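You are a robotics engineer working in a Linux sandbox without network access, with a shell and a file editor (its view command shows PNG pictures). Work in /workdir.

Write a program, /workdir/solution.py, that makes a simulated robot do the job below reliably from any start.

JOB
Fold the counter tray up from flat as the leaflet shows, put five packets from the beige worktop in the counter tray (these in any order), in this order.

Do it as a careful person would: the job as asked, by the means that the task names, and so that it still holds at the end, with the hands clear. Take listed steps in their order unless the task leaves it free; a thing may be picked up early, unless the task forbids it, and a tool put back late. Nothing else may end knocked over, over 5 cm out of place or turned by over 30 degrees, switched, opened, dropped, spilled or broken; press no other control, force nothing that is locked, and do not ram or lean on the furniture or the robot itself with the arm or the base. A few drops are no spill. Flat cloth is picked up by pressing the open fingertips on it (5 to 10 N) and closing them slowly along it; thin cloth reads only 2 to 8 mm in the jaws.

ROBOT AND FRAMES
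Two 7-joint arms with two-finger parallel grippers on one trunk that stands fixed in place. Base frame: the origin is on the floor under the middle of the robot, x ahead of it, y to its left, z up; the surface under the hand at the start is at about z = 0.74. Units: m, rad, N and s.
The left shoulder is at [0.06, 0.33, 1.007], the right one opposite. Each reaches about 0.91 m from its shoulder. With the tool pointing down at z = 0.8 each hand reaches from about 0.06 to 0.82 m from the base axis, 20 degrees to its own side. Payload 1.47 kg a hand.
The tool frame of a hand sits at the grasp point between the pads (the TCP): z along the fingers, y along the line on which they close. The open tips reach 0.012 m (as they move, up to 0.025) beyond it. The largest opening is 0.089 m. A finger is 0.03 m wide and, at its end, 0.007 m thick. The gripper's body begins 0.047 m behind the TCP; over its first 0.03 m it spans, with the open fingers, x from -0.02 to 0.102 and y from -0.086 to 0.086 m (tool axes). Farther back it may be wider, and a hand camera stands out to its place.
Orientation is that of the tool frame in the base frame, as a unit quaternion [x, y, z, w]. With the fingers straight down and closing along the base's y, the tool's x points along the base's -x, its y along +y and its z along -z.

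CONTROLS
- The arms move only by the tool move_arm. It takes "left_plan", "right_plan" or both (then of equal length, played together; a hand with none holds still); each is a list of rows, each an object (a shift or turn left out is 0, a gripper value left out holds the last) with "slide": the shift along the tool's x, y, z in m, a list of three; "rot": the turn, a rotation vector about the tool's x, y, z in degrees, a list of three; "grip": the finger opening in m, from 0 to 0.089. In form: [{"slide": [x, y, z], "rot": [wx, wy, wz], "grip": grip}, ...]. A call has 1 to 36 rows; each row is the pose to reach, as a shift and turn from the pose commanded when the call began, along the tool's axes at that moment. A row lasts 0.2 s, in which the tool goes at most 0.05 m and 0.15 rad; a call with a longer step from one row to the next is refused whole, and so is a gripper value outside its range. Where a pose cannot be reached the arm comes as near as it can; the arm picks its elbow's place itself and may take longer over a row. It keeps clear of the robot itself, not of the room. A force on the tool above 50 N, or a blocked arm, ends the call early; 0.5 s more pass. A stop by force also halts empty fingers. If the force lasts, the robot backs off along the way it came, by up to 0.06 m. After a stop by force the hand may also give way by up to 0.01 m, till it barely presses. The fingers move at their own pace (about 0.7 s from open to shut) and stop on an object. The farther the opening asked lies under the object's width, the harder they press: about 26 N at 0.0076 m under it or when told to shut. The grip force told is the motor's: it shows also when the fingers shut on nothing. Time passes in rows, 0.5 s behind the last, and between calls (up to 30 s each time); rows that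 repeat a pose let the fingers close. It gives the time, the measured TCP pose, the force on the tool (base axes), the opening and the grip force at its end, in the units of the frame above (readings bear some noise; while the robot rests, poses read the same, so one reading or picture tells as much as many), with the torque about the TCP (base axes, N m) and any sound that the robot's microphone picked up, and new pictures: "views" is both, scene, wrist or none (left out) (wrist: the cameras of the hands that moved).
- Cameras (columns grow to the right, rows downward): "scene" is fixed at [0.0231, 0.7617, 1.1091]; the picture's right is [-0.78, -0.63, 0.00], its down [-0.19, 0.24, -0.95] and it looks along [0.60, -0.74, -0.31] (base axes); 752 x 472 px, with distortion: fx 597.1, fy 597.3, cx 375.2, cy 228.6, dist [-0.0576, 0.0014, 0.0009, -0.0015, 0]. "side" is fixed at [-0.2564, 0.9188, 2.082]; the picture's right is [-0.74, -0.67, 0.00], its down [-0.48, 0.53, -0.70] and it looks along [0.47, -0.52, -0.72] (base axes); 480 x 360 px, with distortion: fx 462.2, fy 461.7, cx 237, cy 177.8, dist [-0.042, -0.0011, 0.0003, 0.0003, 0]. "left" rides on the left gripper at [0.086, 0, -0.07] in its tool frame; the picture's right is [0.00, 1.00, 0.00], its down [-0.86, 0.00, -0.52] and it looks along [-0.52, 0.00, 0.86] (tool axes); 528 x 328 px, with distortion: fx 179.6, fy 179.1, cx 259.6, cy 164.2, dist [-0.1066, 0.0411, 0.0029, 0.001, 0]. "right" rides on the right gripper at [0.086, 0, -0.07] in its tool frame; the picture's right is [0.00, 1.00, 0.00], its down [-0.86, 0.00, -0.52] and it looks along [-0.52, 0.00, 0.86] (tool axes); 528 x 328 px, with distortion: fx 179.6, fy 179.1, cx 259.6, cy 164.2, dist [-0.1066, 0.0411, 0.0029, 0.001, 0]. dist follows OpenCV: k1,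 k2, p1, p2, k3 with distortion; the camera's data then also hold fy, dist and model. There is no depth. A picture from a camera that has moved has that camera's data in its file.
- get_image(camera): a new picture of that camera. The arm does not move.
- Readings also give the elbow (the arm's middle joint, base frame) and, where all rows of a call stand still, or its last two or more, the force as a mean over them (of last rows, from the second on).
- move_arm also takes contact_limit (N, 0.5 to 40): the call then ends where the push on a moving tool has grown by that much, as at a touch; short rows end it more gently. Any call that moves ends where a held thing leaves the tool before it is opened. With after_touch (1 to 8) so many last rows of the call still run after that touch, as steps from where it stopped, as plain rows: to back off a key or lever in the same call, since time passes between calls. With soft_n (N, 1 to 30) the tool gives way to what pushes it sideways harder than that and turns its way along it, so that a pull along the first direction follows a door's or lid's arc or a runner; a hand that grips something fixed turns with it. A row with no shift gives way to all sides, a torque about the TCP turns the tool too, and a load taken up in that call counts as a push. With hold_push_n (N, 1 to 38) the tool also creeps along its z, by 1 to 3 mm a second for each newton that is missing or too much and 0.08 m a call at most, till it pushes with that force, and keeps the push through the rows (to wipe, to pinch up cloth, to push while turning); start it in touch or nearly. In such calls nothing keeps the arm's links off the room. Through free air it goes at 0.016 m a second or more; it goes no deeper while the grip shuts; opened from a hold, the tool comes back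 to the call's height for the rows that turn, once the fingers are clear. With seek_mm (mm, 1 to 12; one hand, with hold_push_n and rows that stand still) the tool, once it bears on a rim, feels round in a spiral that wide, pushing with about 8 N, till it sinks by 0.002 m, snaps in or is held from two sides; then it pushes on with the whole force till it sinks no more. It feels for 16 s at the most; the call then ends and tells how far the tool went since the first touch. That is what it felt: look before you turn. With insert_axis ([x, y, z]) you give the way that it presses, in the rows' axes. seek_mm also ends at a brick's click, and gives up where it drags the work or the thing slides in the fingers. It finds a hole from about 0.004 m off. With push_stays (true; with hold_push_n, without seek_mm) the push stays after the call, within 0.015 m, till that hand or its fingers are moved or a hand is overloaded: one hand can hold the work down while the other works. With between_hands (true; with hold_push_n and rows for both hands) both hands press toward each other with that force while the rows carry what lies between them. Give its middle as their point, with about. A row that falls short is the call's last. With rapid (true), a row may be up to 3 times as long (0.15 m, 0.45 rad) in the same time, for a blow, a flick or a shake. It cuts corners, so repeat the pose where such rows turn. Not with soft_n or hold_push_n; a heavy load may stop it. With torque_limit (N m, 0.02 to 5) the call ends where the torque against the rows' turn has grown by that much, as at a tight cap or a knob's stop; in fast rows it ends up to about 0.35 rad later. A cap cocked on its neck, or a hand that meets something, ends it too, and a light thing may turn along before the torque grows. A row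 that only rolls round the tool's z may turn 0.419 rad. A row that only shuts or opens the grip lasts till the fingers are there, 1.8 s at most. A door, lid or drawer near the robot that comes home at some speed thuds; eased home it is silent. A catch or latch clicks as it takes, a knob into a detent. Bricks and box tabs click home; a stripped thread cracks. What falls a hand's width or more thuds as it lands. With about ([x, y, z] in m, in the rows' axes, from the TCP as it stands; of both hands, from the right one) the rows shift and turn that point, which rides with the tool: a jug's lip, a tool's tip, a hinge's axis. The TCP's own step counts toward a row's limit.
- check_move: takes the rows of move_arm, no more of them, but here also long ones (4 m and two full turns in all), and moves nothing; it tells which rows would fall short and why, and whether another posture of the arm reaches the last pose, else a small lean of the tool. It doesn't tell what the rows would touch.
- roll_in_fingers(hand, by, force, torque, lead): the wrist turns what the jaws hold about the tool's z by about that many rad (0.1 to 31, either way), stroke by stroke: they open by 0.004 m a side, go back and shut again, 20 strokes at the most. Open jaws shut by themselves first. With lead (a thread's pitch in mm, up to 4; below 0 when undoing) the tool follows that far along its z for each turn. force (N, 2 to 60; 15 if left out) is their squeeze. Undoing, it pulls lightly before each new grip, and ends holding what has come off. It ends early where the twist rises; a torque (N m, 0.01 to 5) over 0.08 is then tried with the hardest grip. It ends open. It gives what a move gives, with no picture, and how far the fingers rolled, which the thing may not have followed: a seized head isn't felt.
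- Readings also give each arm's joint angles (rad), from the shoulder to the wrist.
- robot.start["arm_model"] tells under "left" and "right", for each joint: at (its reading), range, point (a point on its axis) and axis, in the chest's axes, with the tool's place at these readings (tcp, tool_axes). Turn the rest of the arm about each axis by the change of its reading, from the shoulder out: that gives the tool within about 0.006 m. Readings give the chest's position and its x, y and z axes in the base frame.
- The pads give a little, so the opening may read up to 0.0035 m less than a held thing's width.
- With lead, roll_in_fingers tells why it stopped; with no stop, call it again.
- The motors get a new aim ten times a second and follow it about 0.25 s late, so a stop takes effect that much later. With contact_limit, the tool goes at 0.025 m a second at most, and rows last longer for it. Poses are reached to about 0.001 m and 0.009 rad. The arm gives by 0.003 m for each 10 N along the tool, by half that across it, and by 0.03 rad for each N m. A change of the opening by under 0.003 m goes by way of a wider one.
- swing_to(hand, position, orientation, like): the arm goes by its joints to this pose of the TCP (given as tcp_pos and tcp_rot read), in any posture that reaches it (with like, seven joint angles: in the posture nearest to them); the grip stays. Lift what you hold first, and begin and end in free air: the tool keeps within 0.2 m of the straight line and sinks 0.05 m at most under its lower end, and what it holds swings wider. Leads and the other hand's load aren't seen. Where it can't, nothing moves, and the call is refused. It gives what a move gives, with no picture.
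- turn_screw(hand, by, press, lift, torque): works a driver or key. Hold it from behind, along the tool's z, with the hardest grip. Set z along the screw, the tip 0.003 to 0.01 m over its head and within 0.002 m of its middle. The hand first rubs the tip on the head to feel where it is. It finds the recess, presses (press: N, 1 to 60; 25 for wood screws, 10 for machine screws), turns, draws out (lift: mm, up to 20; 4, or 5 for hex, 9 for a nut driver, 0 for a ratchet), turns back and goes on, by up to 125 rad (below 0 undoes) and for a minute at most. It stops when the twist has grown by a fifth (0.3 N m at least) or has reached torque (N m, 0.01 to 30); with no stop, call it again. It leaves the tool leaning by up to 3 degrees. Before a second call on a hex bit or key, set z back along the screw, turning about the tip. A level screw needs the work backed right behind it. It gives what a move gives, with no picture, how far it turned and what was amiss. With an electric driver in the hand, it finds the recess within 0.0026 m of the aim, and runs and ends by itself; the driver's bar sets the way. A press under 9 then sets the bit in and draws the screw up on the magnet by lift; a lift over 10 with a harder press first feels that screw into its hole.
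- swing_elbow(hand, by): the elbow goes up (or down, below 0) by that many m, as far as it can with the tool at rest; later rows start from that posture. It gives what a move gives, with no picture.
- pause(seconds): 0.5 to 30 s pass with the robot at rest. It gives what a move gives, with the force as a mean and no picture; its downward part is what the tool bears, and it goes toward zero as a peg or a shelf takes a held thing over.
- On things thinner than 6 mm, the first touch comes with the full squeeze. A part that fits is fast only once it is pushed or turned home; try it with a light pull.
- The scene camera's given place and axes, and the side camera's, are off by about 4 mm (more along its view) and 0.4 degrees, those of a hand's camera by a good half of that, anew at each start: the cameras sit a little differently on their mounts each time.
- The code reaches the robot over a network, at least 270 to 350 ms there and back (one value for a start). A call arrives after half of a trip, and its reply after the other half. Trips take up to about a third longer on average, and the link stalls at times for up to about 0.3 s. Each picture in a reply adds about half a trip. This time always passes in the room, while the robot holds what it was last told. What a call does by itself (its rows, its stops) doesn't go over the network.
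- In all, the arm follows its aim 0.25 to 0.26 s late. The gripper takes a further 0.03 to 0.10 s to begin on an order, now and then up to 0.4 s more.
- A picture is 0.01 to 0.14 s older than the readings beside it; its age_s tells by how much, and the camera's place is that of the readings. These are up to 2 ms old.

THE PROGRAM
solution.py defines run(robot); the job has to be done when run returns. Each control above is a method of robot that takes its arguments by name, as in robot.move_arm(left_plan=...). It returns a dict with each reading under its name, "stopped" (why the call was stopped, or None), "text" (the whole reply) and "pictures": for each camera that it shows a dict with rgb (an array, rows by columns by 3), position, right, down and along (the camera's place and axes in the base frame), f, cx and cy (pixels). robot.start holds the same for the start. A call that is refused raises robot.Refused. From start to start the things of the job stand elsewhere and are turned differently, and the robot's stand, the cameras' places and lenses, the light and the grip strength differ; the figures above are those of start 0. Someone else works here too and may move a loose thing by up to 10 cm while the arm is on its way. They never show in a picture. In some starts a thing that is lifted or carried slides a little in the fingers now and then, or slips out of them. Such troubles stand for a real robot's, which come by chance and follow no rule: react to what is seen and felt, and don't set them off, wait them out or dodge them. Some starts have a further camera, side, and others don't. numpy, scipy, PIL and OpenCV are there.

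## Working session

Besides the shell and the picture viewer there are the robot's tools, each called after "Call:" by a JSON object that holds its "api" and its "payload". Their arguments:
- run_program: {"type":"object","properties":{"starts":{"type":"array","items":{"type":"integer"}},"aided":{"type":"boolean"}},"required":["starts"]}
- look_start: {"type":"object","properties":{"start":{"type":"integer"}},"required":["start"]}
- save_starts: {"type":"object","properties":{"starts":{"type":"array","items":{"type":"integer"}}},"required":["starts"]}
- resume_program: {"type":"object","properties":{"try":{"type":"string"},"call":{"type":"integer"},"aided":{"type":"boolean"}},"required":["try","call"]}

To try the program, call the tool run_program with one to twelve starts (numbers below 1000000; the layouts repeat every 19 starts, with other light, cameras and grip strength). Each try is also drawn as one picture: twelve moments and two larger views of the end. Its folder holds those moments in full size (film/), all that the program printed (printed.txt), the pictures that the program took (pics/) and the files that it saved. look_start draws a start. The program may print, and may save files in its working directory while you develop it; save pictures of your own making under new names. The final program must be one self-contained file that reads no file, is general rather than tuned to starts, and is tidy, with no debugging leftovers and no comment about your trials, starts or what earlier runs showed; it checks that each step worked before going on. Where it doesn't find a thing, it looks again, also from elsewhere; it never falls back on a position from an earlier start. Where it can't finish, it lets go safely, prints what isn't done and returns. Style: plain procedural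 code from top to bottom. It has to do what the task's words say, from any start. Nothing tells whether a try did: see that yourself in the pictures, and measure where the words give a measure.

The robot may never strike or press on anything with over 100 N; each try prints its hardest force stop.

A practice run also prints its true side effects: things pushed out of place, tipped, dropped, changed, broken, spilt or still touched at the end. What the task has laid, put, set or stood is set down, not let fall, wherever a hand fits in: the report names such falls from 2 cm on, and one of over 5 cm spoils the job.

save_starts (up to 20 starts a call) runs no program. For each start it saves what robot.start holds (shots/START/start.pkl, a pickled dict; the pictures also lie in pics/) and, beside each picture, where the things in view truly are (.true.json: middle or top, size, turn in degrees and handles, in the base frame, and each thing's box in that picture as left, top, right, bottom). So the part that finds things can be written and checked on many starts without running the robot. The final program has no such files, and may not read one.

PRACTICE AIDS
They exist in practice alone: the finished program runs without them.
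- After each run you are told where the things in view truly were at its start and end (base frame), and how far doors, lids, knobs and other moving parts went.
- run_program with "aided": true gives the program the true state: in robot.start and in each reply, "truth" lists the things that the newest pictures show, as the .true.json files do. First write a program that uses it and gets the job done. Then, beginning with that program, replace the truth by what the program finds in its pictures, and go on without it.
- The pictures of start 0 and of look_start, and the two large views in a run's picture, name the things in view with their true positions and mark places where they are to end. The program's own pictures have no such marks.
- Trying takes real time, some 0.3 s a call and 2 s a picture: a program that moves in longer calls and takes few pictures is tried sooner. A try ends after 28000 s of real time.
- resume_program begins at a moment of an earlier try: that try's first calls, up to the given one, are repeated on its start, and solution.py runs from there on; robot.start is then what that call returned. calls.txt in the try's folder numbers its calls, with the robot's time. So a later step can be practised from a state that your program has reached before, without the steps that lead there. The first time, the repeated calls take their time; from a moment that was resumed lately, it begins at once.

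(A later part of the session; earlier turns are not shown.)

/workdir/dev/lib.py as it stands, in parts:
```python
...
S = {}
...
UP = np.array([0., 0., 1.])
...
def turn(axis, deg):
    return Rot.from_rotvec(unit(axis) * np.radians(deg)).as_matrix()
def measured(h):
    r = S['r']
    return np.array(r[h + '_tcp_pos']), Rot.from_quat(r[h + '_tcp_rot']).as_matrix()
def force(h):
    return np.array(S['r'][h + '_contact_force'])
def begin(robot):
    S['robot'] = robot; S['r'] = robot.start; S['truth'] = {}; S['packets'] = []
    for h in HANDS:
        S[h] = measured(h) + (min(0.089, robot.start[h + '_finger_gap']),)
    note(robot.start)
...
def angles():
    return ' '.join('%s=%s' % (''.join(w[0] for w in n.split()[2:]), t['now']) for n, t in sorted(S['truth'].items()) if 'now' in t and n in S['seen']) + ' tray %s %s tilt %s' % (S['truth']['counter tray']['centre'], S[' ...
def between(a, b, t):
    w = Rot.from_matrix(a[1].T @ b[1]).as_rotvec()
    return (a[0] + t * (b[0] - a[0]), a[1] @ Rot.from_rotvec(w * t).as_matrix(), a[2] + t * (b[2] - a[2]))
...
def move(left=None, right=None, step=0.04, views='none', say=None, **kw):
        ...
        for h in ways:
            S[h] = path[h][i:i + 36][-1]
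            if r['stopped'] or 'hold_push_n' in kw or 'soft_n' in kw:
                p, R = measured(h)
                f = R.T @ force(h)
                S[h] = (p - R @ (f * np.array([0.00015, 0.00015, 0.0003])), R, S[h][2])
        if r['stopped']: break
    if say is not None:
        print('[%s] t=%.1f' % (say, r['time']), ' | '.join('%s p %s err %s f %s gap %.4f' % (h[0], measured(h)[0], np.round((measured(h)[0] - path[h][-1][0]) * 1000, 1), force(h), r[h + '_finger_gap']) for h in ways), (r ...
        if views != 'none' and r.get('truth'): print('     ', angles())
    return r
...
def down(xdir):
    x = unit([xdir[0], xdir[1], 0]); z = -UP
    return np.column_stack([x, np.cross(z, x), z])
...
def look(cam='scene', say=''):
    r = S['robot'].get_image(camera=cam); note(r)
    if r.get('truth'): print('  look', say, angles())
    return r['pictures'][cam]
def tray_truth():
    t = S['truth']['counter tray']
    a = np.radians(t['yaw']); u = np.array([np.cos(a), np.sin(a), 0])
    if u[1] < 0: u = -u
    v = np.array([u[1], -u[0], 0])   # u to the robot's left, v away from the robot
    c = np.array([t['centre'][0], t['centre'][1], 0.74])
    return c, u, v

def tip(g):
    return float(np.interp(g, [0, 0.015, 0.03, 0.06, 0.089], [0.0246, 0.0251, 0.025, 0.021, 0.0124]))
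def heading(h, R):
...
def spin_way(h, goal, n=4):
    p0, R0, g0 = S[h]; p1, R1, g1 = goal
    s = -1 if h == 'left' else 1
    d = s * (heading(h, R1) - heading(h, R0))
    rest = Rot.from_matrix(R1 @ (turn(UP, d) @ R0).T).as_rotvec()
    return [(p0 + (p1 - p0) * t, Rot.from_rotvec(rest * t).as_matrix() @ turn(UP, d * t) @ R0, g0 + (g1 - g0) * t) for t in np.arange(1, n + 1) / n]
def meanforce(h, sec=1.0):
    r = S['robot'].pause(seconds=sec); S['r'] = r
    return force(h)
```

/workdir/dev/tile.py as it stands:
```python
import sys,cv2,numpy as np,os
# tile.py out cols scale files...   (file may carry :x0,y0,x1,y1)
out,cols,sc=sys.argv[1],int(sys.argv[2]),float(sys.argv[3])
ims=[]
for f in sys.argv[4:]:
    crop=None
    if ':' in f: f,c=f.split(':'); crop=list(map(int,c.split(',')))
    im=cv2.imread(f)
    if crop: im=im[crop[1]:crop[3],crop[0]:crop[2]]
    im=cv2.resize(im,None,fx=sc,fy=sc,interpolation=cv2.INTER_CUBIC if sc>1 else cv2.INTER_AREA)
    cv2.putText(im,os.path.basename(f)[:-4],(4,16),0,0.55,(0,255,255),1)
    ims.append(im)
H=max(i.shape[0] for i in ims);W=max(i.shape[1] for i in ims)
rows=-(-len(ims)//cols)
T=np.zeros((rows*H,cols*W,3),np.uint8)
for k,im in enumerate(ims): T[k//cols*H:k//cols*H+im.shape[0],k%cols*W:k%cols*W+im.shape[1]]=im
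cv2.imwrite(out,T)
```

```bash
cd /workdir; cut -c1-260 runs/003_start13/printed.txt | head -36
```

```text
[over] t=5.5 l p [0.6272 0.1066 0.8904] err [ 0.5 -0.7  0.4] f [ 0.3  0.5 -0.7] gap 0.0886 | r p [ 0.4238 -0.0887  0.8896] err [ 0.5  0.5 -0.4] f [-1.2 -0.8 -0.4] gap 0.0001  
[near] t=7.4 l p [0.6309 0.0061 0.7622] err [ 0.9 -1.1 -2.8] f [ 0.5 -0.7 -0.1] gap 0.0886 | r p [0.4329 0.0113 0.7745] err [-0.1  0.6 -0.5] f [ 0.1  0.2 -0.3] gap 0.0001  
[touch] t=9.3 l p [0.6305 0.0066 0.7556] err [ 0.5 -0.6 15.6] f [-0.1  0.3  0.6] gap 0.0886 stopped in row 5 (left hand): the force on the tool changed by as much 
[hold] t=11.3 l p [0.6322 0.0048 0.7548] err [ 1.7 -1.8 -0.6] f [-6.5  2.9 20.8] gap 0.0891  
[touch] t=13.6 r p [0.432  0.0108 0.7645] err [-1.   0.1 24.5] f [0.6 0.5 0.5] gap 0.0001 stopped in row 8 (right hand): the force on the tool changed by as muc 
[up] t=14.6 r p [0.4336 0.0107 0.7646] err [ 0.6  0.  -0.2] f [-0.1 -0.1 -0.9] gap 0.0001  
[edge] t=16.2 r p [0.4364 0.011  0.7644] err [-13.6   0.6  -0.4] f [0.2 0.2 0.3] gap 0.0001 stopped in row 4 (right hand): the force on the tool changed by as muc 
      bw=0.0 fw=0.0 lbe=0.0 lfe=0.0 low=0.0 rbe=0.0 rfe=0.0 row=0.0 rwt=-0.0 tray [0.587, 0.007, 0.741] -91.0 tilt 0
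edge at -0.14865919657821308 z0 0.024799999999999968
[a3] t=17.8 r p [0.4362 0.0109 0.7675] err [-0.7  0.3 -0.1] f [-0.2  0.1  0.1] gap 0.0001  
      bw=0.0 fw=0.0 lbe=0.0 lfe=0.0 low=0.0 rbe=0.0 rfe=0.0 row=0.0 rwt=-0.0 tray [0.587, 0.007, 0.741] -91.0 tilt 0
   F [-0.1 -0.6 -0.5] [-6.3  2.4 19.4]
[a6] t=20.9 r p [0.4366 0.0105 0.7702] err [-0.6 -0.1 -0.2] f [ 0.4  0.1 -0.3] gap 0.0001  
      bw=0.0 fw=0.0 lbe=0.0 lfe=0.0 low=0.0 rbe=0.0 rfe=0.0 row=0.0 rwt=-0.0 tray [0.587, 0.007, 0.741] -91.0 tilt 0
   F [0.  0.9 0.2] [-5.9  3.1 21.1]
[a10] t=24.1 r p [0.437  0.01   0.7742] err [-0.7 -0.6  0.1] f [-0.5  0.1 -0.3] gap 0.0001  
      bw=0.0 fw=0.0 lbe=0.0 lfe=0.0 low=0.0 rbe=0.0 rfe=0.0 row=0.0 rwt=-0.0 tray [0.587, 0.007, 0.741] -91.0 tilt 0
   F [ 0.  -0.3  0. ] [-6.   2.7 20.5]
[a15] t=28.1 r p [0.438  0.0108 0.7793] err [-0.7  0.2  0.7] f [1.2 0.6 0.6] gap 0.0001  
      bw=0.0 fw=0.0 lbe=0.0 lfe=0.0 low=0.0 rbe=0.0 rfe=0.0 row=0.0 rwt=-0.0 tray [0.587, 0.007, 0.741] -91.0 tilt 0
   F [-0.7 -0.7  0. ] [-5.2  2.6 20.3]
[a20] t=31.7 r p [0.4379 0.0107 0.779 ] err [-2.2  0.2 -4.1] f [-0.5  0.2  0.6] gap 0.0001  right hand out of reach, approached as far as the arm can: row 3 (row 3: the arm would meet the other arm; short by 0.004 m and 0.0 rad)
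      bw=0.0 fw=0.0 lbe=0.0 lfe=0.0 low=0.0 rbe=0.0 rfe=0.0 row=0.0 rwt=-0.0 tray [0.587, 0.007, 0.741] -91.0 tilt 0
   F [-0.1 -0.1 -0.6] [-4.6  1.8 19.2]
[a30] t=34.9 r p [0.4421 0.0103 0.7796] err [-1.9 -0.2 -3.5] f [-0.3  0.   1.1] gap 0.0001  
      bw=0.0 fw=0.0 lbe=0.0 lfe=0.0 low=0.0 rbe=0.0 rfe=0.0 row=0.0 rwt=-0.0 tray [0.587, 0.007, 0.741] -91.0 tilt 0
   F [-0.8  0.1  0.2] [-4.5  1.  19.6]
[a45] t=38.9 r p [0.4494 0.0106 0.7798] err [-3.1  0.3 -3.3] f [-0.2  0.5 -0.3] gap 0.0001  
      bw=0.0 fw=0.0 lbe=0.0 lfe=0.0 low=0.0 rbe=0.0 rfe=0.0 row=0.0 rwt=-0.0 tray [0.587, 0.007, 0.741] -91.0 tilt 0
   F [-0.6  0.6 -0.4] [-5.   3.  19.7]
[a60] t=43.1 r p [0.4705 0.0103 0.7809] err [-7.8  0.4 -3.9] f [ 0.7 -0.3  0.1] gap 0.0001  right hand out of reach, approached as far as the arm can: row 7 (row 7: the arm would meet the other arm; short by 0.006 m and 0.0 rad)
      bw=0.0 fw=0.0 lbe=0.0 lfe=0.0 low=0.0 rbe=0.0 rfe=0.0 row=0.0 rwt=-0.0 tray [0.588, 0.007, 0.741] -91.0 tilt 0
   F [0.7 0.1 0.5] [-4.2  2.7 20.5]
[back] t=46.7 r p [0.4497 0.0109 0.7805] err [16.3  0.3 -4.3] f [ 0.2  0.3 -0.3] gap 0.0001  right hand out of reach, approached as far as the arm can: row 4 (row 4: the arm would meet the other arm; short by 0.01 m and 0.0 rad)
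      bw=0.0 fw=0.0 lbe=0.0 lfe=0.0 low=0.0 rbe=0.0 rfe=0.0 row=0.0 rwt=-0.0 tray [0.588, 0.007, 0.741] -91.0 tilt 0
  look 10 s later bw=0.0 fw=0.0 lbe=0.0 lfe=0.0 low=0.0 rbe=0.0 rfe=0.0 row=0.0 rwt=-0.0 tray [0.588, 0.007, 0.741] -91.0 tilt 0
```

View /workdir/runs/003_start13/film/04_38s.png

```text
The path /workdir/runs/003_start13/film/04_38s.png does not exist. Please provide a valid path.
```

```bash
cd /workdir; ls runs/003_start13/film runs/003_start13/pics | tr '\n' ' '
```

```text
runs/003_start13/film: 00_0s.png 01_11s.png 02_21s.png 03_28s.png 04_39s.png 05_47s.png 06_60s.png 07_75s.png 08_81s.png 09_92s.png 10_111s.png 11_111s.png  runs/003_start13/pics: 000_left.json 000_left.png 000_right.json 000_right.png 000_scene.json 000_scene.png 000_side.json 000_side.png 009_right.json 009_right.png 009_scene.json 009_scene.png 010_scene.json 010_scene.png 012_scene.json 012_scene.png 014_scene.json 014_scene.png 016_scene.json 016_scene.png 018_scene.json 018_scene.png 020_scene.json 020_scene.png 022_scene.json 022_scene.png 024_scene.json 024_scene.png 026_scene.json 026_scene.png 029_scene.json 029_scene.png 030_scene.json 030_scene.png 032_scene.json 032_scene.png 035_scene.json 035_scene.png 036_scene.json 036_scene.png 038_scene.json 038_scene.png 041_scene.json 041_scene.png 042_scene.json 042_scene.png 044_scene.json 044_scene.png 047_scene.json 047_scene.png 
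```

```bash
cd /workdir; python3 dev/tile.py tmp/a.png 2 1 runs/003_start13/pics/009_scene.png runs/003_start13/pics/026_scene.png runs/003_start13/pics/009_right.png runs/003_start13/pics/000_side.png
```

```text
(no output)
```

View /workdir/tmp/a.png

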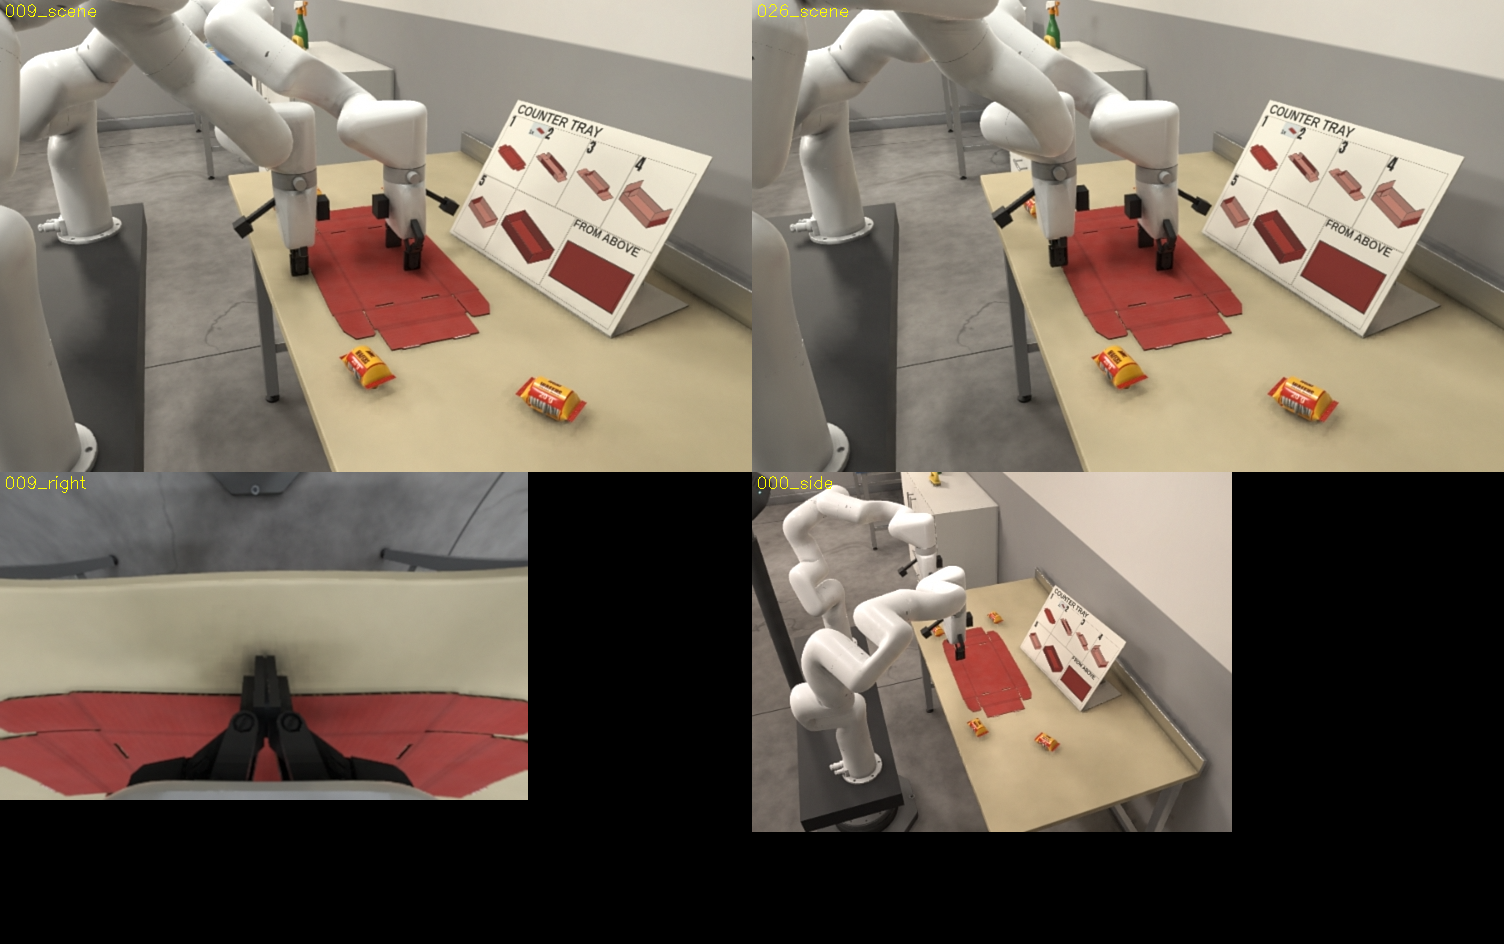

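```bash
cd /workdir; cat > dev/e1.py <<'E'
def run(robot):
    begin(robot)
    c, u, v = tray_truth()
    P = lambda a, b, z: c + u * a + v * b + UP * z
    RL, RR = turn(v, -20) @ down(-v), down(-v)
    T = lambda p, R, g: (p - R[:, 2] * tip(g), R, g)
    print(RL[:, 2])
    move(left=T(P(0.11, -0.0, 0.1), RL, 0.0), right=T(P(-0.07, -0.16, 0.1), RR, 0.0), say='over')
    move(left=T(P(0.11, -0.0, 0.015), RL, 0.0), right=T(P(-0.07, -0.152, 0.01), RR, 0.0), say='near')
    move(left=T(P(0.11, -0.0, -0.005), RL, 0.0), step=0.003, contact_limit=3, say='touch')
    move(left=[S['left']] * 6, hold_push_n=20, push_stays=True, say='hold')
    move(right=(P(-0.07, -0.152, 0.0), RR, 0.0), step=0.002, contact_limit=3, say='touch')
    z0 = measured('right')[0][2] - 0.74 + 0.0012
    move(right=(P(-0.07, -0.152, z0), RR, 0.0), say='up')
    move(right=(P(-0.07, -0.135, z0), RR, 0.0), step=0.001, contact_limit=4, say='edge', views='both')
    b0 = (S['right'][0] - c) @ v
    print('edge at', b0, 'z0', z0)
    L = 0.0535
    for a in (0, 3, 6, 10, 15, 20, 30, 45):
        t = np.radians(a)
        move(right=(P(-0.07, b0 + L * (1 - np.cos(t)) + 0.001, z0 + L * np.sin(min(t, 0.35))), RR, 0.0), step=0.002, say='a%d' % a, views='scene')
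        print('   F', meanforce('right', 2), force('left'))
    hb = b0 + L
    for a in (60, 90, 110, 135):
        t = np.radians(a)
        h = 0.02 if a <= 110 else 0.025
        move(right=(P(-0.07, hb - h / np.tan(t), z0 + h), RR, 0.0), step=0.004, say='a%d' % a, views='scene')
        print('   F', meanforce('right', 2), force('left'))
        move(right=(P(-0.07, b0 - 0.003, z0 + 0.01), RR, 0.0), step=0.008, say='back', views='scene')
        robot.pause(seconds=10); look(say='10 s later')
E
cat dev/lib.py dev/e1.py > solution.py
```

```text
(no output)
```

Call:
{"api": "run_program", "payload": {"starts": [13], "aided": true}}

```text
start 13: the program ran to its end; ended at 134 s after 43 calls; force stops 0; side effects: counter tray is still touched; picture: runs/004_start13/film.png
truly, at the start (base frame, m): counter tray middle [0.585, 0.008, 0.741], turned -91.0 degrees; packet middle [0.463, 0.286, 0.76], turned -81.0 degrees; counter tray inside top [0.589, 0.008, 0.743], turned -91.0 degrees; packet middle [0.654, -0.437, 0.76], turned -61.0 degrees; packet middle [0.458, -0.302, 0.76], turned -79.0 degrees; packet middle [0.541, 0.342, 0.76], turned -91.0 degrees; packet middle [0.735, 0.294, 0.76], turned -80.0 degrees; counter tray right front ear middle [0.48, -0.174, 0.741], turned to 0.0 degrees (shut 90.0, open 0.0); counter tray left front ear middle [0.487, 0.194, 0.741], turned to 0.0 degrees (shut 90.0, open 0.0); counter tray right outer wall middle [0.581, -0.172, 0.741], turned to 0.0 degrees (shut 90.0, open 0.0); counter tray right wall top middle [0.581, -0.202, 0.741], turned to 0.0 degrees (shut 90.0, open 0.0); counter tray right inner wall middle [0.58, -0.231, 0.741], turned to 0.0 degrees (shut 90.0, open 0.0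); counter tray front wall middle [0.482, 0.01, 0.741], turned to 0.0 degrees (shut 90.0, open 0.0); counter tray left outer wall middle [0.589, 0.188, 0.741], turned to 0.0 degrees (shut 90.0, open 0.0); counter tray left wall top middle [0.589, 0.218, 0.741], turned to 0.0 degrees (shut 90.0, open 0.0); counter tray left inner wall middle [0.59, 0.247, 0.741], turned to 0.0 degrees (shut 90.0, open 0.0)
truly, at the end (base frame, m): counter tray middle [0.591, 0.004, 0.741], turned -91.0 degrees; packet middle [0.463, 0.286, 0.76], turned -81.0 degrees; counter tray inside top [0.595, 0.004, 0.743], turned -91.0 degrees; packet middle [0.654, -0.437, 0.76], turned -61.0 degrees; packet middle [0.458, -0.302, 0.76], turned -79.0 degrees; packet middle [0.541, 0.342, 0.76], turned -91.0 degrees; packet middle [0.735, 0.294, 0.76], turned -80.0 degrees; counter tray left outer wall middle [0.593, 0.184, 0.742], turned to 0.1 degrees (shut 90.0, open 0.0); counter tray front wall middle [0.488, 0.005, 0.742], turned to 1.2 degrees (shut 90.0, open 0.0); counter tray left wall top middle [0.593, 0.214, 0.742], turned to -0.0 degrees (shut 90.0, open 0.0); counter tray left front ear middle [0.491, 0.189, 0.742], turned to 0.0 degrees (shut 90.0, open 0.0); counter tray left inner wall middle [0.594, 0.243, 0.742], turned to -0.0 degrees (shut 90.0, open 0.0); counter tray left back ear middle [0.695, 0.187, 0.742], turned to 0.0 degrees (shut 90.0, open 0.0); counter tray right front ear middle [0.487, -0.18, 0.742], turned to -0.0 degrees (shut 90.0, open 0.0); counter tray back wall middle [0.694, 0.003, 0.742], turned to 0.0 degrees (shut 90.0, open 0.0); counter tray right outer wall middle [0.589, -0.176, 0.742], turned to 0.0 degrees (shut 90.0, open 0.0)
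truly, parts that move: counter tray right front ear turns from 90 (shut) to 0 (open) degrees: 0 at the start, 0 to 0 on the way, -0 at the end; counter tray left front ear turns from 90 (shut) to 0 (open) degrees: 0 at the start, 0 to 0 on the way, 0 at the end; counter tray right outer wall turns from 90 (shut) to 0 (open) degrees: 0 at the start, 0 to 0.1 on the way, 0 at the end; counter tray right wall top turns from 90 (shut) to 0 (open) degrees: 0 at the start, 0 to 0 on the way, 0 at the end; counter tray right inner wall turns from 90 (shut) to 0 (open) degrees: 0 at the start, 0 to 0 on the way, 0 at the end; counter tray front wall turns from 90 (shut) to 0 (open) degrees: 0 at the start, 0 to 1.4 on the way, 1.2 at the end; counter tray left outer wall turns from 90 (shut) to 0 (open) degrees: 0 at the start, 0 to 0.1 on the way, 0.1 at the end; counter tray left wall top turns from 90 (shut) to 0 (open) degrees: 0 at the start, 0 to 0 on the way, -0 at the end
 rfe=0.0 row=0.0 tray [0.591, 0.004, 0.741] -91.0 tilt 0
   F [-0.8 -0.1  0.1] [-2.1  2.1 19.5]
[a60] t=53.1 r p [ 0.4846 -0.0595  0.785 ] err [-1.   0.8 -0.7] f [ 0.7 -0.3 -0.5] gap 0.0004  
      bw=0.0 fw=1.3 lbe=0.0 lfe=0.0 liw=-0.0 low=0.0 lwt=-0.0 rfe=0.0 row=0.0 tray [0.591, 0.004, 0.741] -91.0 tilt 0
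   F [ 0.  -0.8  1.4] [-2.5  2.8 20. ]
[back] t=58.1 r p [ 0.4397 -0.0595  0.7756] err [-1.  -0.  -0.1] f [-0.2 -0.7  0.5] gap 0.0004  
      bw=0.0 fw=1.3 lbe=0.0 lfe=0.0 liw=-0.0 low=0.0 lwt=-0.0 rfe=0.0 row=0.0 tray [0.591, 0.004, 0.741] -91.0 tilt 0
  look 10 s later bw=0.0 fw=1.3 lbe=0.0 lfe=0.0 liw=-0.0 low=0.0 lwt=-0.0 rfe=0.0 row=0.0 tray [0.591, 0.004, 0.741] -91.0 tilt 0
[a90] t=73.4 r p [ 0.4968 -0.0607  0.7849] err [-0.3 -0.2 -0.8] f [ 0.6 -0.2  0.3] gap 0.0004  
      bw=0.0 fw=1.3 lbe=0.0 lfe=0.0 liw=-0.0 low=0.1 lwt=-0.0 rfe=0.0 row=0.0 tray [0.591, 0.004, 0.741] -91.0 tilt 0
   F [-0.3  0.5 -0.3] [-1.   2.3 19.7]
[back] t=78.8 r p [ 0.4398 -0.0588  0.7743] err [-0.9  0.7 -1.4] f [ 0.2 -0.7 -0.1] gap 0.0004  
      bw=0.0 fw=1.3 lbe=0.0 lfe=0.0 liw=-0.0 low=0.1 lwt=-0.0 rfe=0.0 row=0.0 tray [0.591, 0.004, 0.741] -91.0 tilt 0
  look 10 s later bw=0.0 fw=1.3 lbe=0.0 lfe=0.0 liw=-0.0 low=0.1 lwt=-0.0 rfe=-0.0 row=0.0 tray [0.591, 0.004, 0.741] -91.0 tilt 0
[a110] t=94.4 r p [ 0.5043 -0.0606  0.7852] err [-0.1  0.  -0.5] f [ 1.3 -0.6 -0.5] gap 0.0004  
      bw=0.0 fw=1.3 lbe=0.0 lfe=0.0 liw=-0.0 low=0.1 lwt=-0.0 rfe=-0.0 row=0.0 tray [0.591, 0.004, 0.741] -91.0 tilt 0
   F [-0.3 -0.5 -0.4] [-1.7  0.4 20.1]
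[back] t=100.0 r p [ 0.4406 -0.0592  0.7752] err [-0.1  0.3 -0.5] f [-0.1 -0.5 -0.2] gap 0.0004  
      bw=0.0 fw=1.3 lbe=0.0 lfe=0.0 liw=-0.0 low=0.1 lwt=-0.0 rfe=-0.0 row=0.0 tray [0.591, 0.004, 0.741] -91.0 tilt 0
  look 10 s later bw=0.0 fw=1.3 lbe=0.0 lfe=0.0 liw=-0.0 low=0.1 lwt=-0.0 rfe=-0.0 row=0.0 tray [0.591, 0.004, 0.741] -91.0 tilt 0
[a135] t=116.4 r p [ 0.5222 -0.0608  0.7899] err [ 0.1  0.1 -0.8] f [-0.4 -0.1  0. ] gap 0.0004  
      bw=0.0 fw=1.2 lbe=0.0 lfe=0.0 liw=-0.0 low=0.1 lwt=-0.0 rfe=-0.0 row=0.0 tray [0.591, 0.004, 0.741] -91.0 tilt 0
   F [ 0.2 -0.2  0.9] [-0.9  2.  20.4]
[back] t=122.4 r p [ 0.4408 -0.0588  0.7755] err [ 0.1  0.7 -0.2] f [-0.5  0.3  0.1] gap 0.0004  
      bw=0.0 fw=1.2 lbe=0.0 lfe=0.0 liw=-0.0 low=0.1 lwt=-0.0 rfe=-0.0 row=0.0 tray [0.591, 0.004, 0.741] -91.0 tilt 0
  look 10 s later bw=0.0 fw=1.2 lbe=0.0 lfe=0.0 liw=-0.0 low=0.1 lwt=-0.0 rfe=-0.0 row=0.0 tray [0.591, 0.004, 0.741] -91.0 tilt 0
```

```bash
cd /workdir; d=$(ls -d runs/* | tail -1); echo $d; cut -c1-200 $d/printed.txt | sed 's/lbe=0.0 //;s/rbe=0.0 //;s/low=0.0 //;s/row=0.0 //;s/lwt=0.0 //;s/rwt=0.0 //'
```

```text
runs/004_start13
[-0.006  -0.342  -0.9397]
[over] t=2.3 l p [0.5856 0.1273 0.8629] err [-1.5  0.9 -0.2] f [ 0.3  0.6 -0.8] gap 0.0002 | r p [ 0.4244 -0.0594  0.8647] err [ 0.6 -0.2  0.1] f [-0.8 -0.4 -0.3] gap 0.0004  
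[near] t=3.9 l p [0.5858 0.1262 0.7774] err [-1.3 -0.2 -0.7] f [ 0.  -0.5 -0.5] gap 0.0002 | r p [ 0.4316 -0.0594  0.7739] err [-0.2 -0.1 -0.7] f [-0.7 -0.8 -0.6] gap 0.0004  
[touch] t=5.8 l p [0.587  0.1266 0.7672] err [-0.1  0.2  9.1] f [ 0.6 -0.8  0.7] gap 0.0002 stopped in row 6 (left hand): the force on the tool changed by as much 
[hold] t=7.8 l p [0.5901 0.123  0.766 ] err [ 3.2 -3.7 -1. ] f [-3.7  4.1 19.2] gap 0.0002  
[touch] t=10.0 r p [ 0.4307 -0.0598  0.7645] err [-1.1 -0.5 24.5] f [0.6 0.5 0.5] gap 0.0004 stopped in row 7 (right hand): the force on the tool changed by as muc 
[up] t=11.0 r p [ 0.4316 -0.0595  0.7656] err [-0.2 -0.2 -0.1] f [-0.1 -0.1 -0.9] gap 0.0004  
[edge] t=14.8 r p [ 0.4436 -0.0592  0.7654] err [-5.2  0.4 -0.3] f [-0.4  0.4  0.3] gap 0.0004 stopped in row 15 (right hand): the force on the tool changed by as mu 
      bw=0.0 fw=0.0 lfe=0.0 liw=-0.0 lwt=-0.0 rfe=0.0 row=0.1 tray [0.589, 0.005, 0.741] -91.0 tilt 0
edge at -0.14014453532153098 z0 0.025699999999999966
[a0] t=16.9 r p [ 0.4447 -0.0596  0.7657] err [ 0. -0.  0.] f [-2.2 -0.4  0.2] gap 0.0004  
      bw=0.0 fw=0.1 lfe=0.0 liw=-0.0 lwt=-0.0 rfe=0.0 tray [0.59, 0.005, 0.741] -91.0 tilt 0
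   F [-2.4 -0.9 -0.5] [-1.   2.9 18.9]
[a3] t=21.0 r p [ 0.4453 -0.0597  0.7664] err [ 0.6 -0.1 -2.1] f [-3.2 -1.5  0.8] gap 0.0004  
      bw=0.0 fw=0.8 lfe=0.0 liw=-0.0 lwt=-0.0 rfe=0.0 tray [0.59, 0.004, 0.741] -91.0 tilt 0
   F [-2.6 -0.6  0.2] [-2.9  2.3 18.7]
[a6] t=26.0 r p [ 0.4462 -0.0588  0.7708] err [ 1.3  0.8 -0.5] f [-0.2 -0.8  0.5] gap 0.0004  
      bw=0.0 fw=1.4 lfe=0.0 liw=-0.0 lwt=-0.0 rfe=0.0 tray [0.591, 0.004, 0.741] -91.0 tilt 0
   F [0.5 0.  0.2] [-1.4  2.6 18.9]
[a10] t=30.1 r p [ 0.4455 -0.059   0.7743] err [ 0.   0.6 -0.7] f [-0.6 -0.2  0.4] gap 0.0004  
      bw=0.0 fw=1.4 lfe=0.0 liw=-0.0 lwt=-0.0 rfe=0.0 tray [0.591, 0.004, 0.741] -91.0 tilt 0
   F [-0.2 -0.4 -0.3] [-1.1  1.8 18.4]
[a15] t=34.6 r p [ 0.4462 -0.0595  0.7788] err [-0.3  0.1 -0.7] f [-0.7 -0.7 -0.1] gap 0.0004  
      bw=0.0 fw=1.4 lfe=0.0 liw=-0.0 lwt=-0.0 rfe=0.0 tray [0.591, 0.004, 0.741] -91.0 tilt 0
   F [-0.3 -1.  -0.5] [-2.   2.6 18.4]
[a20] t=39.0 r p [ 0.4475 -0.0598  0.7834] err [-0.4 -0.2 -0.6] f [-0.2 -0.1 -0.8] gap 0.0004  
      bw=0.0 fw=1.4 lfe=0.0 liw=-0.0 lwt=-0.0 rfe=0.0 tray [0.591, 0.004, 0.741] -91.0 tilt 0
   F [-0.3  0.9  0. ] [-0.5  2.5 18.7]
[a30] t=43.2 r p [ 0.4517 -0.059   0.7827] err [-0.1  0.7 -1.3] f [0.3 0.1 0.2] gap 0.0004  
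      bw=0.0 fw=1.3 lfe=0.0 liw=-0.0 lwt=-0.0 rfe=0.0 tray [0.591, 0.004, 0.741] -91.0 tilt 0
   F [ 0.5 -0.4  0.1] [-1.4  2.6 18.9]
[a45] t=48.0 r p [ 0.4603 -0.0596  0.7843] err [-0.   0.2  0.3] f [-0.6 -0.1 -0.8] gap 0.0004  
      bw=0.0 fw=1.3 lfe=0.0 liw=-0.0 lwt=-0.0 rfe=0.0 tray [0.591, 0.004, 0.741] -91.0 tilt 0
   F [-0.8 -0.1  0.1] [-2.1  2.1 19.5]
[a60] t=53.1 r p [ 0.4846 -0.0595  0.785 ] err [-1.   0.8 -0.7] f [ 0.7 -0.3 -0.5] gap 0.0004  
      bw=0.0 fw=1.3 lfe=0.0 liw=-0.0 lwt=-0.0 rfe=0.0 tray [0.591, 0.004, 0.741] -91.0 tilt 0
   F [ 0.  -0.8  1.4] [-2.5  2.8 20. ]
[back] t=58.1 r p [ 0.4397 -0.0595  0.7756] err [-1.  -0.  -0.1] f [-0.2 -0.7  0.5] gap 0.0004  
      bw=0.0 fw=1.3 lfe=0.0 liw=-0.0 lwt=-0.0 rfe=0.0 tray [0.591, 0.004, 0.741] -91.0 tilt 0
  look 10 s later bw=0.0 fw=1.3 lfe=0.0 liw=-0.0 lwt=-0.0 rfe=0.0 tray [0.591, 0.004, 0.741] -91.0 tilt 0
[a90] t=73.4 r p [ 0.4968 -0.0607  0.7849] err [-0.3 -0.2 -0.8] f [ 0.6 -0.2  0.3] gap 0.0004  
      bw=0.0 fw=1.3 lfe=0.0 liw=-0.0 low=0.1 lwt=-0.0 rfe=0.0 tray [0.591, 0.004, 0.741] -91.0 tilt 0
   F [-0.3  0.5 -0.3] [-1.   2.3 19.7]
[back] t=78.8 r p [ 0.4398 -0.0588  0.7743] err [-0.9  0.7 -1.4] f [ 0.2 -0.7 -0.1] gap 0.0004  
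      bw=0.0 fw=1.3 lfe=0.0 liw=-0.0 low=0.1 lwt=-0.0 rfe=0.0 tray [0.591, 0.004, 0.741] -91.0 tilt 0
  look 10 s later bw=0.0 fw=1.3 lfe=0.0 liw=-0.0 low=0.1 lwt=-0.0 rfe=-0.0 tray [0.591, 0.004, 0.741] -91.0 tilt 0
[a110] t=94.4 r p [ 0.5043 -0.0606  0.7852] err [-0.1  0.  -0.5] f [ 1.3 -0.6 -0.5] gap 0.0004  
      bw=0.0 fw=1.3 lfe=0.0 liw=-0.0 low=0.1 lwt=-0.0 rfe=-0.0 tray [0.591, 0.004, 0.741] -91.0 tilt 0
   F [-0.3 -0.5 -0.4] [-1.7  0.4 20.1]
[back] t=100.0 r p [ 0.4406 -0.0592  0.7752] err [-0.1  0.3 -0.5] f [-0.1 -0.5 -0.2] gap 0.0004  
      bw=0.0 fw=1.3 lfe=0.0 liw=-0.0 low=0.1 lwt=-0.0 rfe=-0.0 tray [0.591, 0.004, 0.741] -91.0 tilt 0
  look 10 s later bw=0.0 fw=1.3 lfe=0.0 liw=-0.0 low=0.1 lwt=-0.0 rfe=-0.0 tray [0.591, 0.004, 0.741] -91.0 tilt 0
[a135] t=116.4 r p [ 0.5222 -0.0608  0.7899] err [ 0.1  0.1 -0.8] f [-0.4 -0.1  0. ] gap 0.0004  
      bw=0.0 fw=1.2 lfe=0.0 liw=-0.0 low=0.1 lwt=-0.0 rfe=-0.0 tray [0.591, 0.004, 0.741] -91.0 tilt 0
   F [ 0.2 -0.2  0.9] [-0.9  2.  20.4]
[back] t=122.4 r p [ 0.4408 -0.0588  0.7755] err [ 0.1  0.7 -0.2] f [-0.5  0.3  0.1] gap 0.0004  
      bw=0.0 fw=1.2 lfe=0.0 liw=-0.0 low=0.1 lwt=-0.0 rfe=-0.0 tray [0.591, 0.004, 0.741] -91.0 tilt 0
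  look 10 s later bw=0.0 fw=1.2 lfe=0.0 liw=-0.0 low=0.1 lwt=-0.0 rfe=-0.0 tray [0.591, 0.004, 0.741] -91.0 tilt 0
```

```bash
cd /workdir; python3 - <<'E'
s=open('dev/lib.py').read()
s=s.replace("S = {}\n","S = {}\n_LOG = open('log.txt', 'w')\ndef log(*a):\n    print(*a, file=_LOG, flush=True)\n",1)
s=s.replace("print('[%s]","log('[%s]").replace("print('     ', angles())","log('     ', angles())").replace("print('  look'","log('  look'")
s=s.replace("if 'now' in t and n in S['seen'])","if 'now' in t and n in S['seen'] and abs(t['now']) > 0.25)")
s=s.replace("err %s f %s gap %.4f' % (h[0], measured(h)[0], np.round((measured(h)[0] - path[h][-1][0]) * 1000, 1), force(h), r[h + '_finger_gap'])","err %s f %s gap %.4f/%.0f' % (h[0], measured(h)[0], np.round((measured(h)[0] - path[h][-1][0]) * 1000, 1), force(h), r[h + '_finger_gap'], r[h + '_gripper_force'])")
s=s.replace("(r['stopped'] or '')[:70]","(r['stopped'] or '').replace('the force on the tool changed by as much as was asked','TOUCH').split(';')[0][:150]")
open('dev/lib.py','w').write(s)
E
cat > dev/e2.py <<'E'
def run(robot):
    begin(robot)
    c, u, v = tray_truth()
    P = lambda a, b, z: c + u * a + v * b + UP * z
    h = 'right'
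    out = -v
    R0 = down(u)
    ax = np.cross(out, UP)       # positive turn lifts the outer finger
    def pose(piv, phi, g, gc=None):
        R = turn(ax, phi) @ R0
        yo = R[:, 1] * np.sign(R[:, 1] @ out)
        return (piv + yo * g / 2 - R[:, 2] * tip(g), R, g if gc is None else gc)
    d = 0.02
    piv = P(-0.03, -0.0765 + d, 0.003)
    g = 0.079
    move(left=(np.array([0.4, 0.4, 1.0]), S['left'][1], 0.089), right=spin_way(h, pose(piv + UP * 0.08, -1.6, g)), say='over')
    move(right=pose(piv + UP * 0.008, -1.6, g), say='near')
    move(right=pose(piv - UP * 0.004, -1.6, g), step=0.002, contact_limit=4, say='touch')
    dz = S[h][0][2] - pose(piv, -1.6, g)[0][2]
    log('dz', dz)
    piv = piv + UP * (dz - 0.003)
    move(right=[pose(piv, -1.6, g)] * 3, say='press', views='wrist')
    g = 0.0735
    move(right=[pose(piv, -1.6, g, 0.071)] * 5, say='pinch', views='both')
    for phi in (2, 6, 12, 20, 30):
        gg = min(0.0735, S['r'][h + '_finger_gap'])
        th = np.radians(phi) + np.arcsin(d / 0.0535 * np.sin(np.radians(phi)))
        gg = np.sqrt(0.0535 ** 2 + d * d + 2 * 0.0535 * d * np.cos(th))
        a = S[h]; b = pose(piv, phi, gg, 0.071 if phi < 15 else 0.067)
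        a = (a[0], a[1], b[2])
        move(right=[between(a, b, t) for t in (0.25, 0.5, 0.75, 1, 1, 1)], say='phi %d' % phi, views='both')
    p, R, _ = S[h]
    move(right=[pose(piv, 30, 0.08)] * 4, say='open', views='both')
    move(right=pose(piv + UP * 0.08, 30, 0.08), say='away', views='both')
    robot.pause(seconds=10); look(say='10 s later')
E
cat dev/lib.py dev/e2.py > solution.py
cat > dev/last.sh <<'E'
d=$(ls -d /workdir/runs/* | tail -${1:-1} | head -1); echo $d; cat $d/log.txt | cut -c1-240; tail -5 $d/printed.txt
E
chmod +x dev/last.sh
```

```text
(no output)
```

Call:
{"api": "run_program", "payload": {"starts": [13], "aided": true}}

```text
start 13: the program ran to its end; ended at 38 s after 14 calls; force stops 0; side effects: none; picture: runs/005_start13/film.png
truly, at the start (base frame, m): counter tray middle [0.585, 0.008, 0.741], turned -91.0 degrees; packet middle [0.463, 0.286, 0.76], turned -81.0 degrees; counter tray inside top [0.589, 0.008, 0.743], turned -91.0 degrees; packet middle [0.654, -0.437, 0.76], turned -61.0 degrees; packet middle [0.458, -0.302, 0.76], turned -79.0 degrees; packet middle [0.541, 0.342, 0.76], turned -91.0 degrees; packet middle [0.735, 0.294, 0.76], turned -80.0 degrees; counter tray right front ear middle [0.48, -0.174, 0.741], turned to 0.0 degrees (shut 90.0, open 0.0); counter tray left front ear middle [0.487, 0.194, 0.741], turned to 0.0 degrees (shut 90.0, open 0.0); counter tray right outer wall middle [0.581, -0.172, 0.741], turned to 0.0 degrees (shut 90.0, open 0.0); counter tray right wall top middle [0.581, -0.202, 0.741], turned to 0.0 degrees (shut 90.0, open 0.0); counter tray right inner wall middle [0.58, -0.231, 0.741], turned to 0.0 degrees (shut 90.0, open 0.0); counter tray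 front wall middle [0.482, 0.01, 0.741], turned to 0.0 degrees (shut 90.0, open 0.0); counter tray left outer wall middle [0.589, 0.188, 0.741], turned to 0.0 degrees (shut 90.0, open 0.0); counter tray left wall top middle [0.589, 0.218, 0.741], turned to 0.0 degrees (shut 90.0, open 0.0); counter tray left inner wall middle [0.59, 0.247, 0.741], turned to 0.0 degrees (shut 90.0, open 0.0)
truly, at the end (base frame, m): counter tray middle [0.582, 0.009, 0.741], turned -91.0 degrees; packet middle [0.463, 0.286, 0.76], turned -81.0 degrees; counter tray inside top [0.586, 0.009, 0.743], turned -91.0 degrees; packet middle [0.654, -0.437, 0.76], turned -61.0 degrees; packet middle [0.458, -0.302, 0.76], turned -79.0 degrees; packet middle [0.541, 0.342, 0.76], turned -91.0 degrees; packet middle [0.735, 0.294, 0.76], turned -80.0 degrees; counter tray front wall middle [0.479, 0.011, 0.742], turned to 1.2 degrees (shut 90.0, open 0.0); counter tray right front ear middle [0.477, -0.173, 0.742], turned to 0.0 degrees (shut 90.0, open 0.0); counter tray right outer wall middle [0.579, -0.171, 0.742], turned to 0.0 degrees (shut 90.0, open 0.0); counter tray back wall middle [0.686, 0.007, 0.742], turned to 0.0 degrees (shut 90.0, open 0.0); counter tray right wall top middle [0.578, -0.201, 0.742], turned to -0.0 degrees (shut 90.0, open 0.0); counter tray left front ear middle [0.484, 0.195, 0.742], turned to 0.0 degrees (shut 90.0, open 0.0); counter tray left outer wall middle [0.586, 0.189, 0.742], turned to 0.0 degrees (shut 90.0, open 0.0); counter tray right inner wall middle [0.578, -0.23, 0.742], turned to -0.0 degrees (shut 90.0, open 0.0); counter tray right back ear middle [0.68, -0.177, 0.742], turned to 0.0 degrees (shut 90.0, open 0.0)
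truly, parts that move: counter tray right front ear turns from 90 (shut) to 0 (open) degrees: 0 at the start, 0 to 0 on the way, 0 at the end; counter tray left front ear turns from 90 (shut) to 0 (open) degrees: 0 at the start, 0 to 0 on the way, 0 at the end; counter tray right outer wall turns from 90 (shut) to 0 (open) degrees: 0 at the start, 0 to 0 on the way, 0 at the end; counter tray right wall top turns from 90 (shut) to 0 (open) degrees: 0 at the start, 0 to 0 on the way, -0 at the end; counter tray right inner wall turns from 90 (shut) to 0 (open) degrees: 0 at the start, 0 to 0 on the way, -0 at the end; counter tray front wall turns from 90 (shut) to 0 (open) degrees: 0 at the start, 0 to 1.2 on the way, 1.2 at the end; counter tray left outer wall turns from 90 (shut) to 0 (open) degrees: 0 at the start, 0 to 0 on the way, 0 at the end; counter tray left wall top turns from 90 (shut) to 0 (open) degrees: 0 at the start, 0 to 0 on the way, 0 at the end
```

```bash
cd /workdir; dev/last.sh
```

```text
/workdir/runs/005_start13
[over] t=3.7 l p [0.3999 0.3989 1.0011] err [-0.1 -1.1  1.1] f [0.  0.5 0.3] gap 0.0886/0 | r p [ 0.4882 -0.0199  0.8361] err [ 0.1  0.4 -1.2] f [-0.1  0.4 -0.7] gap 0.0791/0  
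[near] t=4.9 r p [ 0.4882 -0.0193  0.7643] err [ 0.1  1.  -1. ] f [ 0.9 -0.1 -0.4] gap 0.0791/0  
[touch] t=7.2 r p [ 0.4892 -0.0205  0.7574] err [ 1.1 -0.2  4.1] f [-1.2 -0.7  1.1] gap 0.0795/0 stopped in row 7 (right hand): TOUCH 
dz -0.00019125057958246927
[press] t=8.7 r p [ 0.4888 -0.0204  0.7569] err [ 0.7 -0.1  2.8] f [ 0.6 -1.2  6.1] gap 0.0799/2  
       tray [0.585, 0.008, 0.741] -91.0 tilt 0
[pinch] t=10.6 r p [ 0.4914 -0.0204  0.7595] err [ 0.6 -0.   3.7] f [ 1.1 -0.1  6.2] gap 0.0730/4  
       tray [0.585, 0.008, 0.741] -91.0 tilt 0
[phi 2] t=12.9 r p [ 0.4922 -0.02    0.762 ] err [0.3 0.4 3.9] f [-0.5  0.4  1.3] gap 0.0713/0 stopped in row 6 (right hand): the held thing left the tool 
      fw=1.2 tray [0.585, 0.008, 0.741] -91.0 tilt 0
[phi 6] t=15.2 r p [ 0.4947 -0.0198  0.7641] err [1.4 0.6 3.5] f [ 1.9 -0.1  4.7] gap 0.0719/2  
      fw=1.2 tray [0.585, 0.008, 0.741] -91.0 tilt 0
[phi 12] t=17.6 r p [ 0.4979 -0.02    0.7674] err [2.  0.4 3.2] f [ 1.2 -0.2  6. ] gap 0.0719/1  
      fw=1.2 tray [0.585, 0.008, 0.741] -91.0 tilt 0
[phi 20] t=19.9 r p [ 0.5017 -0.0207  0.771 ] err [ 1.5 -0.2  2.5] f [1.6 0.2 4.4] gap 0.0674/1  
      fw=1.2 tray [0.583, 0.008, 0.741] -91.0 tilt 0
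[phi 30] t=22.2 r p [ 0.5073 -0.0202  0.7735] err [0.5 0.4 0.6] f [-0.7 -1.6  2.1] gap 0.0674/0  
      fw=1.2 tray [0.582, 0.009, 0.741] -91.0 tilt 0
[open] t=24.2 r p [ 0.5018 -0.0196  0.7734] err [0.9 0.9 0.5] f [0.6 0.  2.4] gap 0.0805/1  
      fw=1.2 tray [0.583, 0.009, 0.741] -91.0 tilt 0
[away] t=25.8 r p [ 0.5008 -0.0174  0.8534] err [-0.1  3.1  0.5] f [0.1 0.3 0.3] gap 0.0795/0  
      fw=1.2 tray [0.582, 0.009, 0.741] -91.0 tilt 0
  look 10 s later fw=1.2 tray [0.582, 0.009, 0.741] -91.0 tilt 0
```

```bash
cd /workdir; python3 - <<'E'
s=open('dev/lib.py').read()
s=s.replace("    return float(np.interp(g, [0, 0.015, 0.03, 0.06, 0.089], [0.0246, 0.0251, 0.025, 0.021, 0.0124]))",
"    return float(np.sqrt(0.0549 ** 2 - (g / 2 - 0.0093) ** 2) - 0.0297)")
s=s.replace("f %s gap %.4f/%.0f' % (h[0], measured(h)[0], np.round((measured(h)[0] - path[h][-1][0]) * 1000, 1), force(h),","f %s tq %s gap %.4f/%.0f' % (h[0], measured(h)[0], np.round((measured(h)[0] - path[h][-1][0]) * 1000, 1), force(h), r[h + '_torque'],")
open('dev/lib.py','w').write(s)
import numpy as np
for g in (0,.03,.06,.089): print(g,np.sqrt(0.0549 ** 2 - (g / 2 - 0.0093) ** 2) - 0.0297)
E
cat > dev/e2.py <<'E'
def run(robot):
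    begin(robot)
    c, u, v = tray_truth()
    P = lambda a, b, z: c + u * a + v * b + UP * z
    h = 'right'
    out = -v
    R0 = down(u)
    ax = np.cross(out, UP)       # positive turn lifts the outer finger
    def pose(piv, phi, g, gc=None):
        R = turn(ax, phi) @ R0
        yo = R[:, 1] * np.sign(R[:, 1] @ out)
        return (piv + yo * g / 2 - R[:, 2] * tip(g), R, g if gc is None else gc)
    d = 0.015
    piv = P(-0.03, -0.0765 + d, 0.003)
    g = 0.075
    move(left=(np.array([0.4, 0.4, 1.0]), S['left'][1], 0.089), right=spin_way(h, pose(piv + UP * 0.08, -1.6, g)), say='over')
    move(right=pose(piv + UP * 0.008, -1.6, g), say='near')
    move(right=pose(piv - UP * 0.004, -1.6, g), step=0.002, contact_limit=4, say='touch')
    dz = S[h][0][2] - pose(piv, -1.6, g)[0][2]
    log('dz', dz)
    piv = piv + UP * (dz - 0.007)
    move(right=[pose(piv, -1.6, g)] * 4, say='press', views='wrist')
    g = 0.0685
    for gc in (0.067, 0.0635):
        move(right=[pose(piv, -1.6, g, gc)] * 6, say='pinch', views='wrist')
    for phi in (-0.8, 0, 0.8, 1.6, 2.4, 3.2, 4, 6, 12, 20, 30):
        th = np.radians(phi) + np.arcsin(d / 0.0535 * np.sin(np.radians(phi)))
        gg = np.sqrt(0.0535 ** 2 + d * d + 2 * 0.0535 * d * np.cos(th))
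        a = S[h]; b = pose(piv, phi, gg, gc)
        a = (a[0], a[1], b[2])
        move(right=[between(a, b, t) for t in (0.25, 0.5, 0.75, 1, 1, 1, 1, 1)], say='phi %.1f' % phi, views='wrist')
    p, R, _ = S[h]
    move(right=[pose(piv, 30, 0.08)] * 4, say='open', views='both')
    move(right=pose(piv + UP * 0.08, 30, 0.08), say='away', views='both')
    robot.pause(seconds=10); look(say='10 s later')
E
cat dev/lib.py dev/e2.py > solution.py
```

```text
0 0.024406561524458376
0.03 0.024903296603776586
0.06 0.02114800881057192
0.089 0.012430392829879951
```

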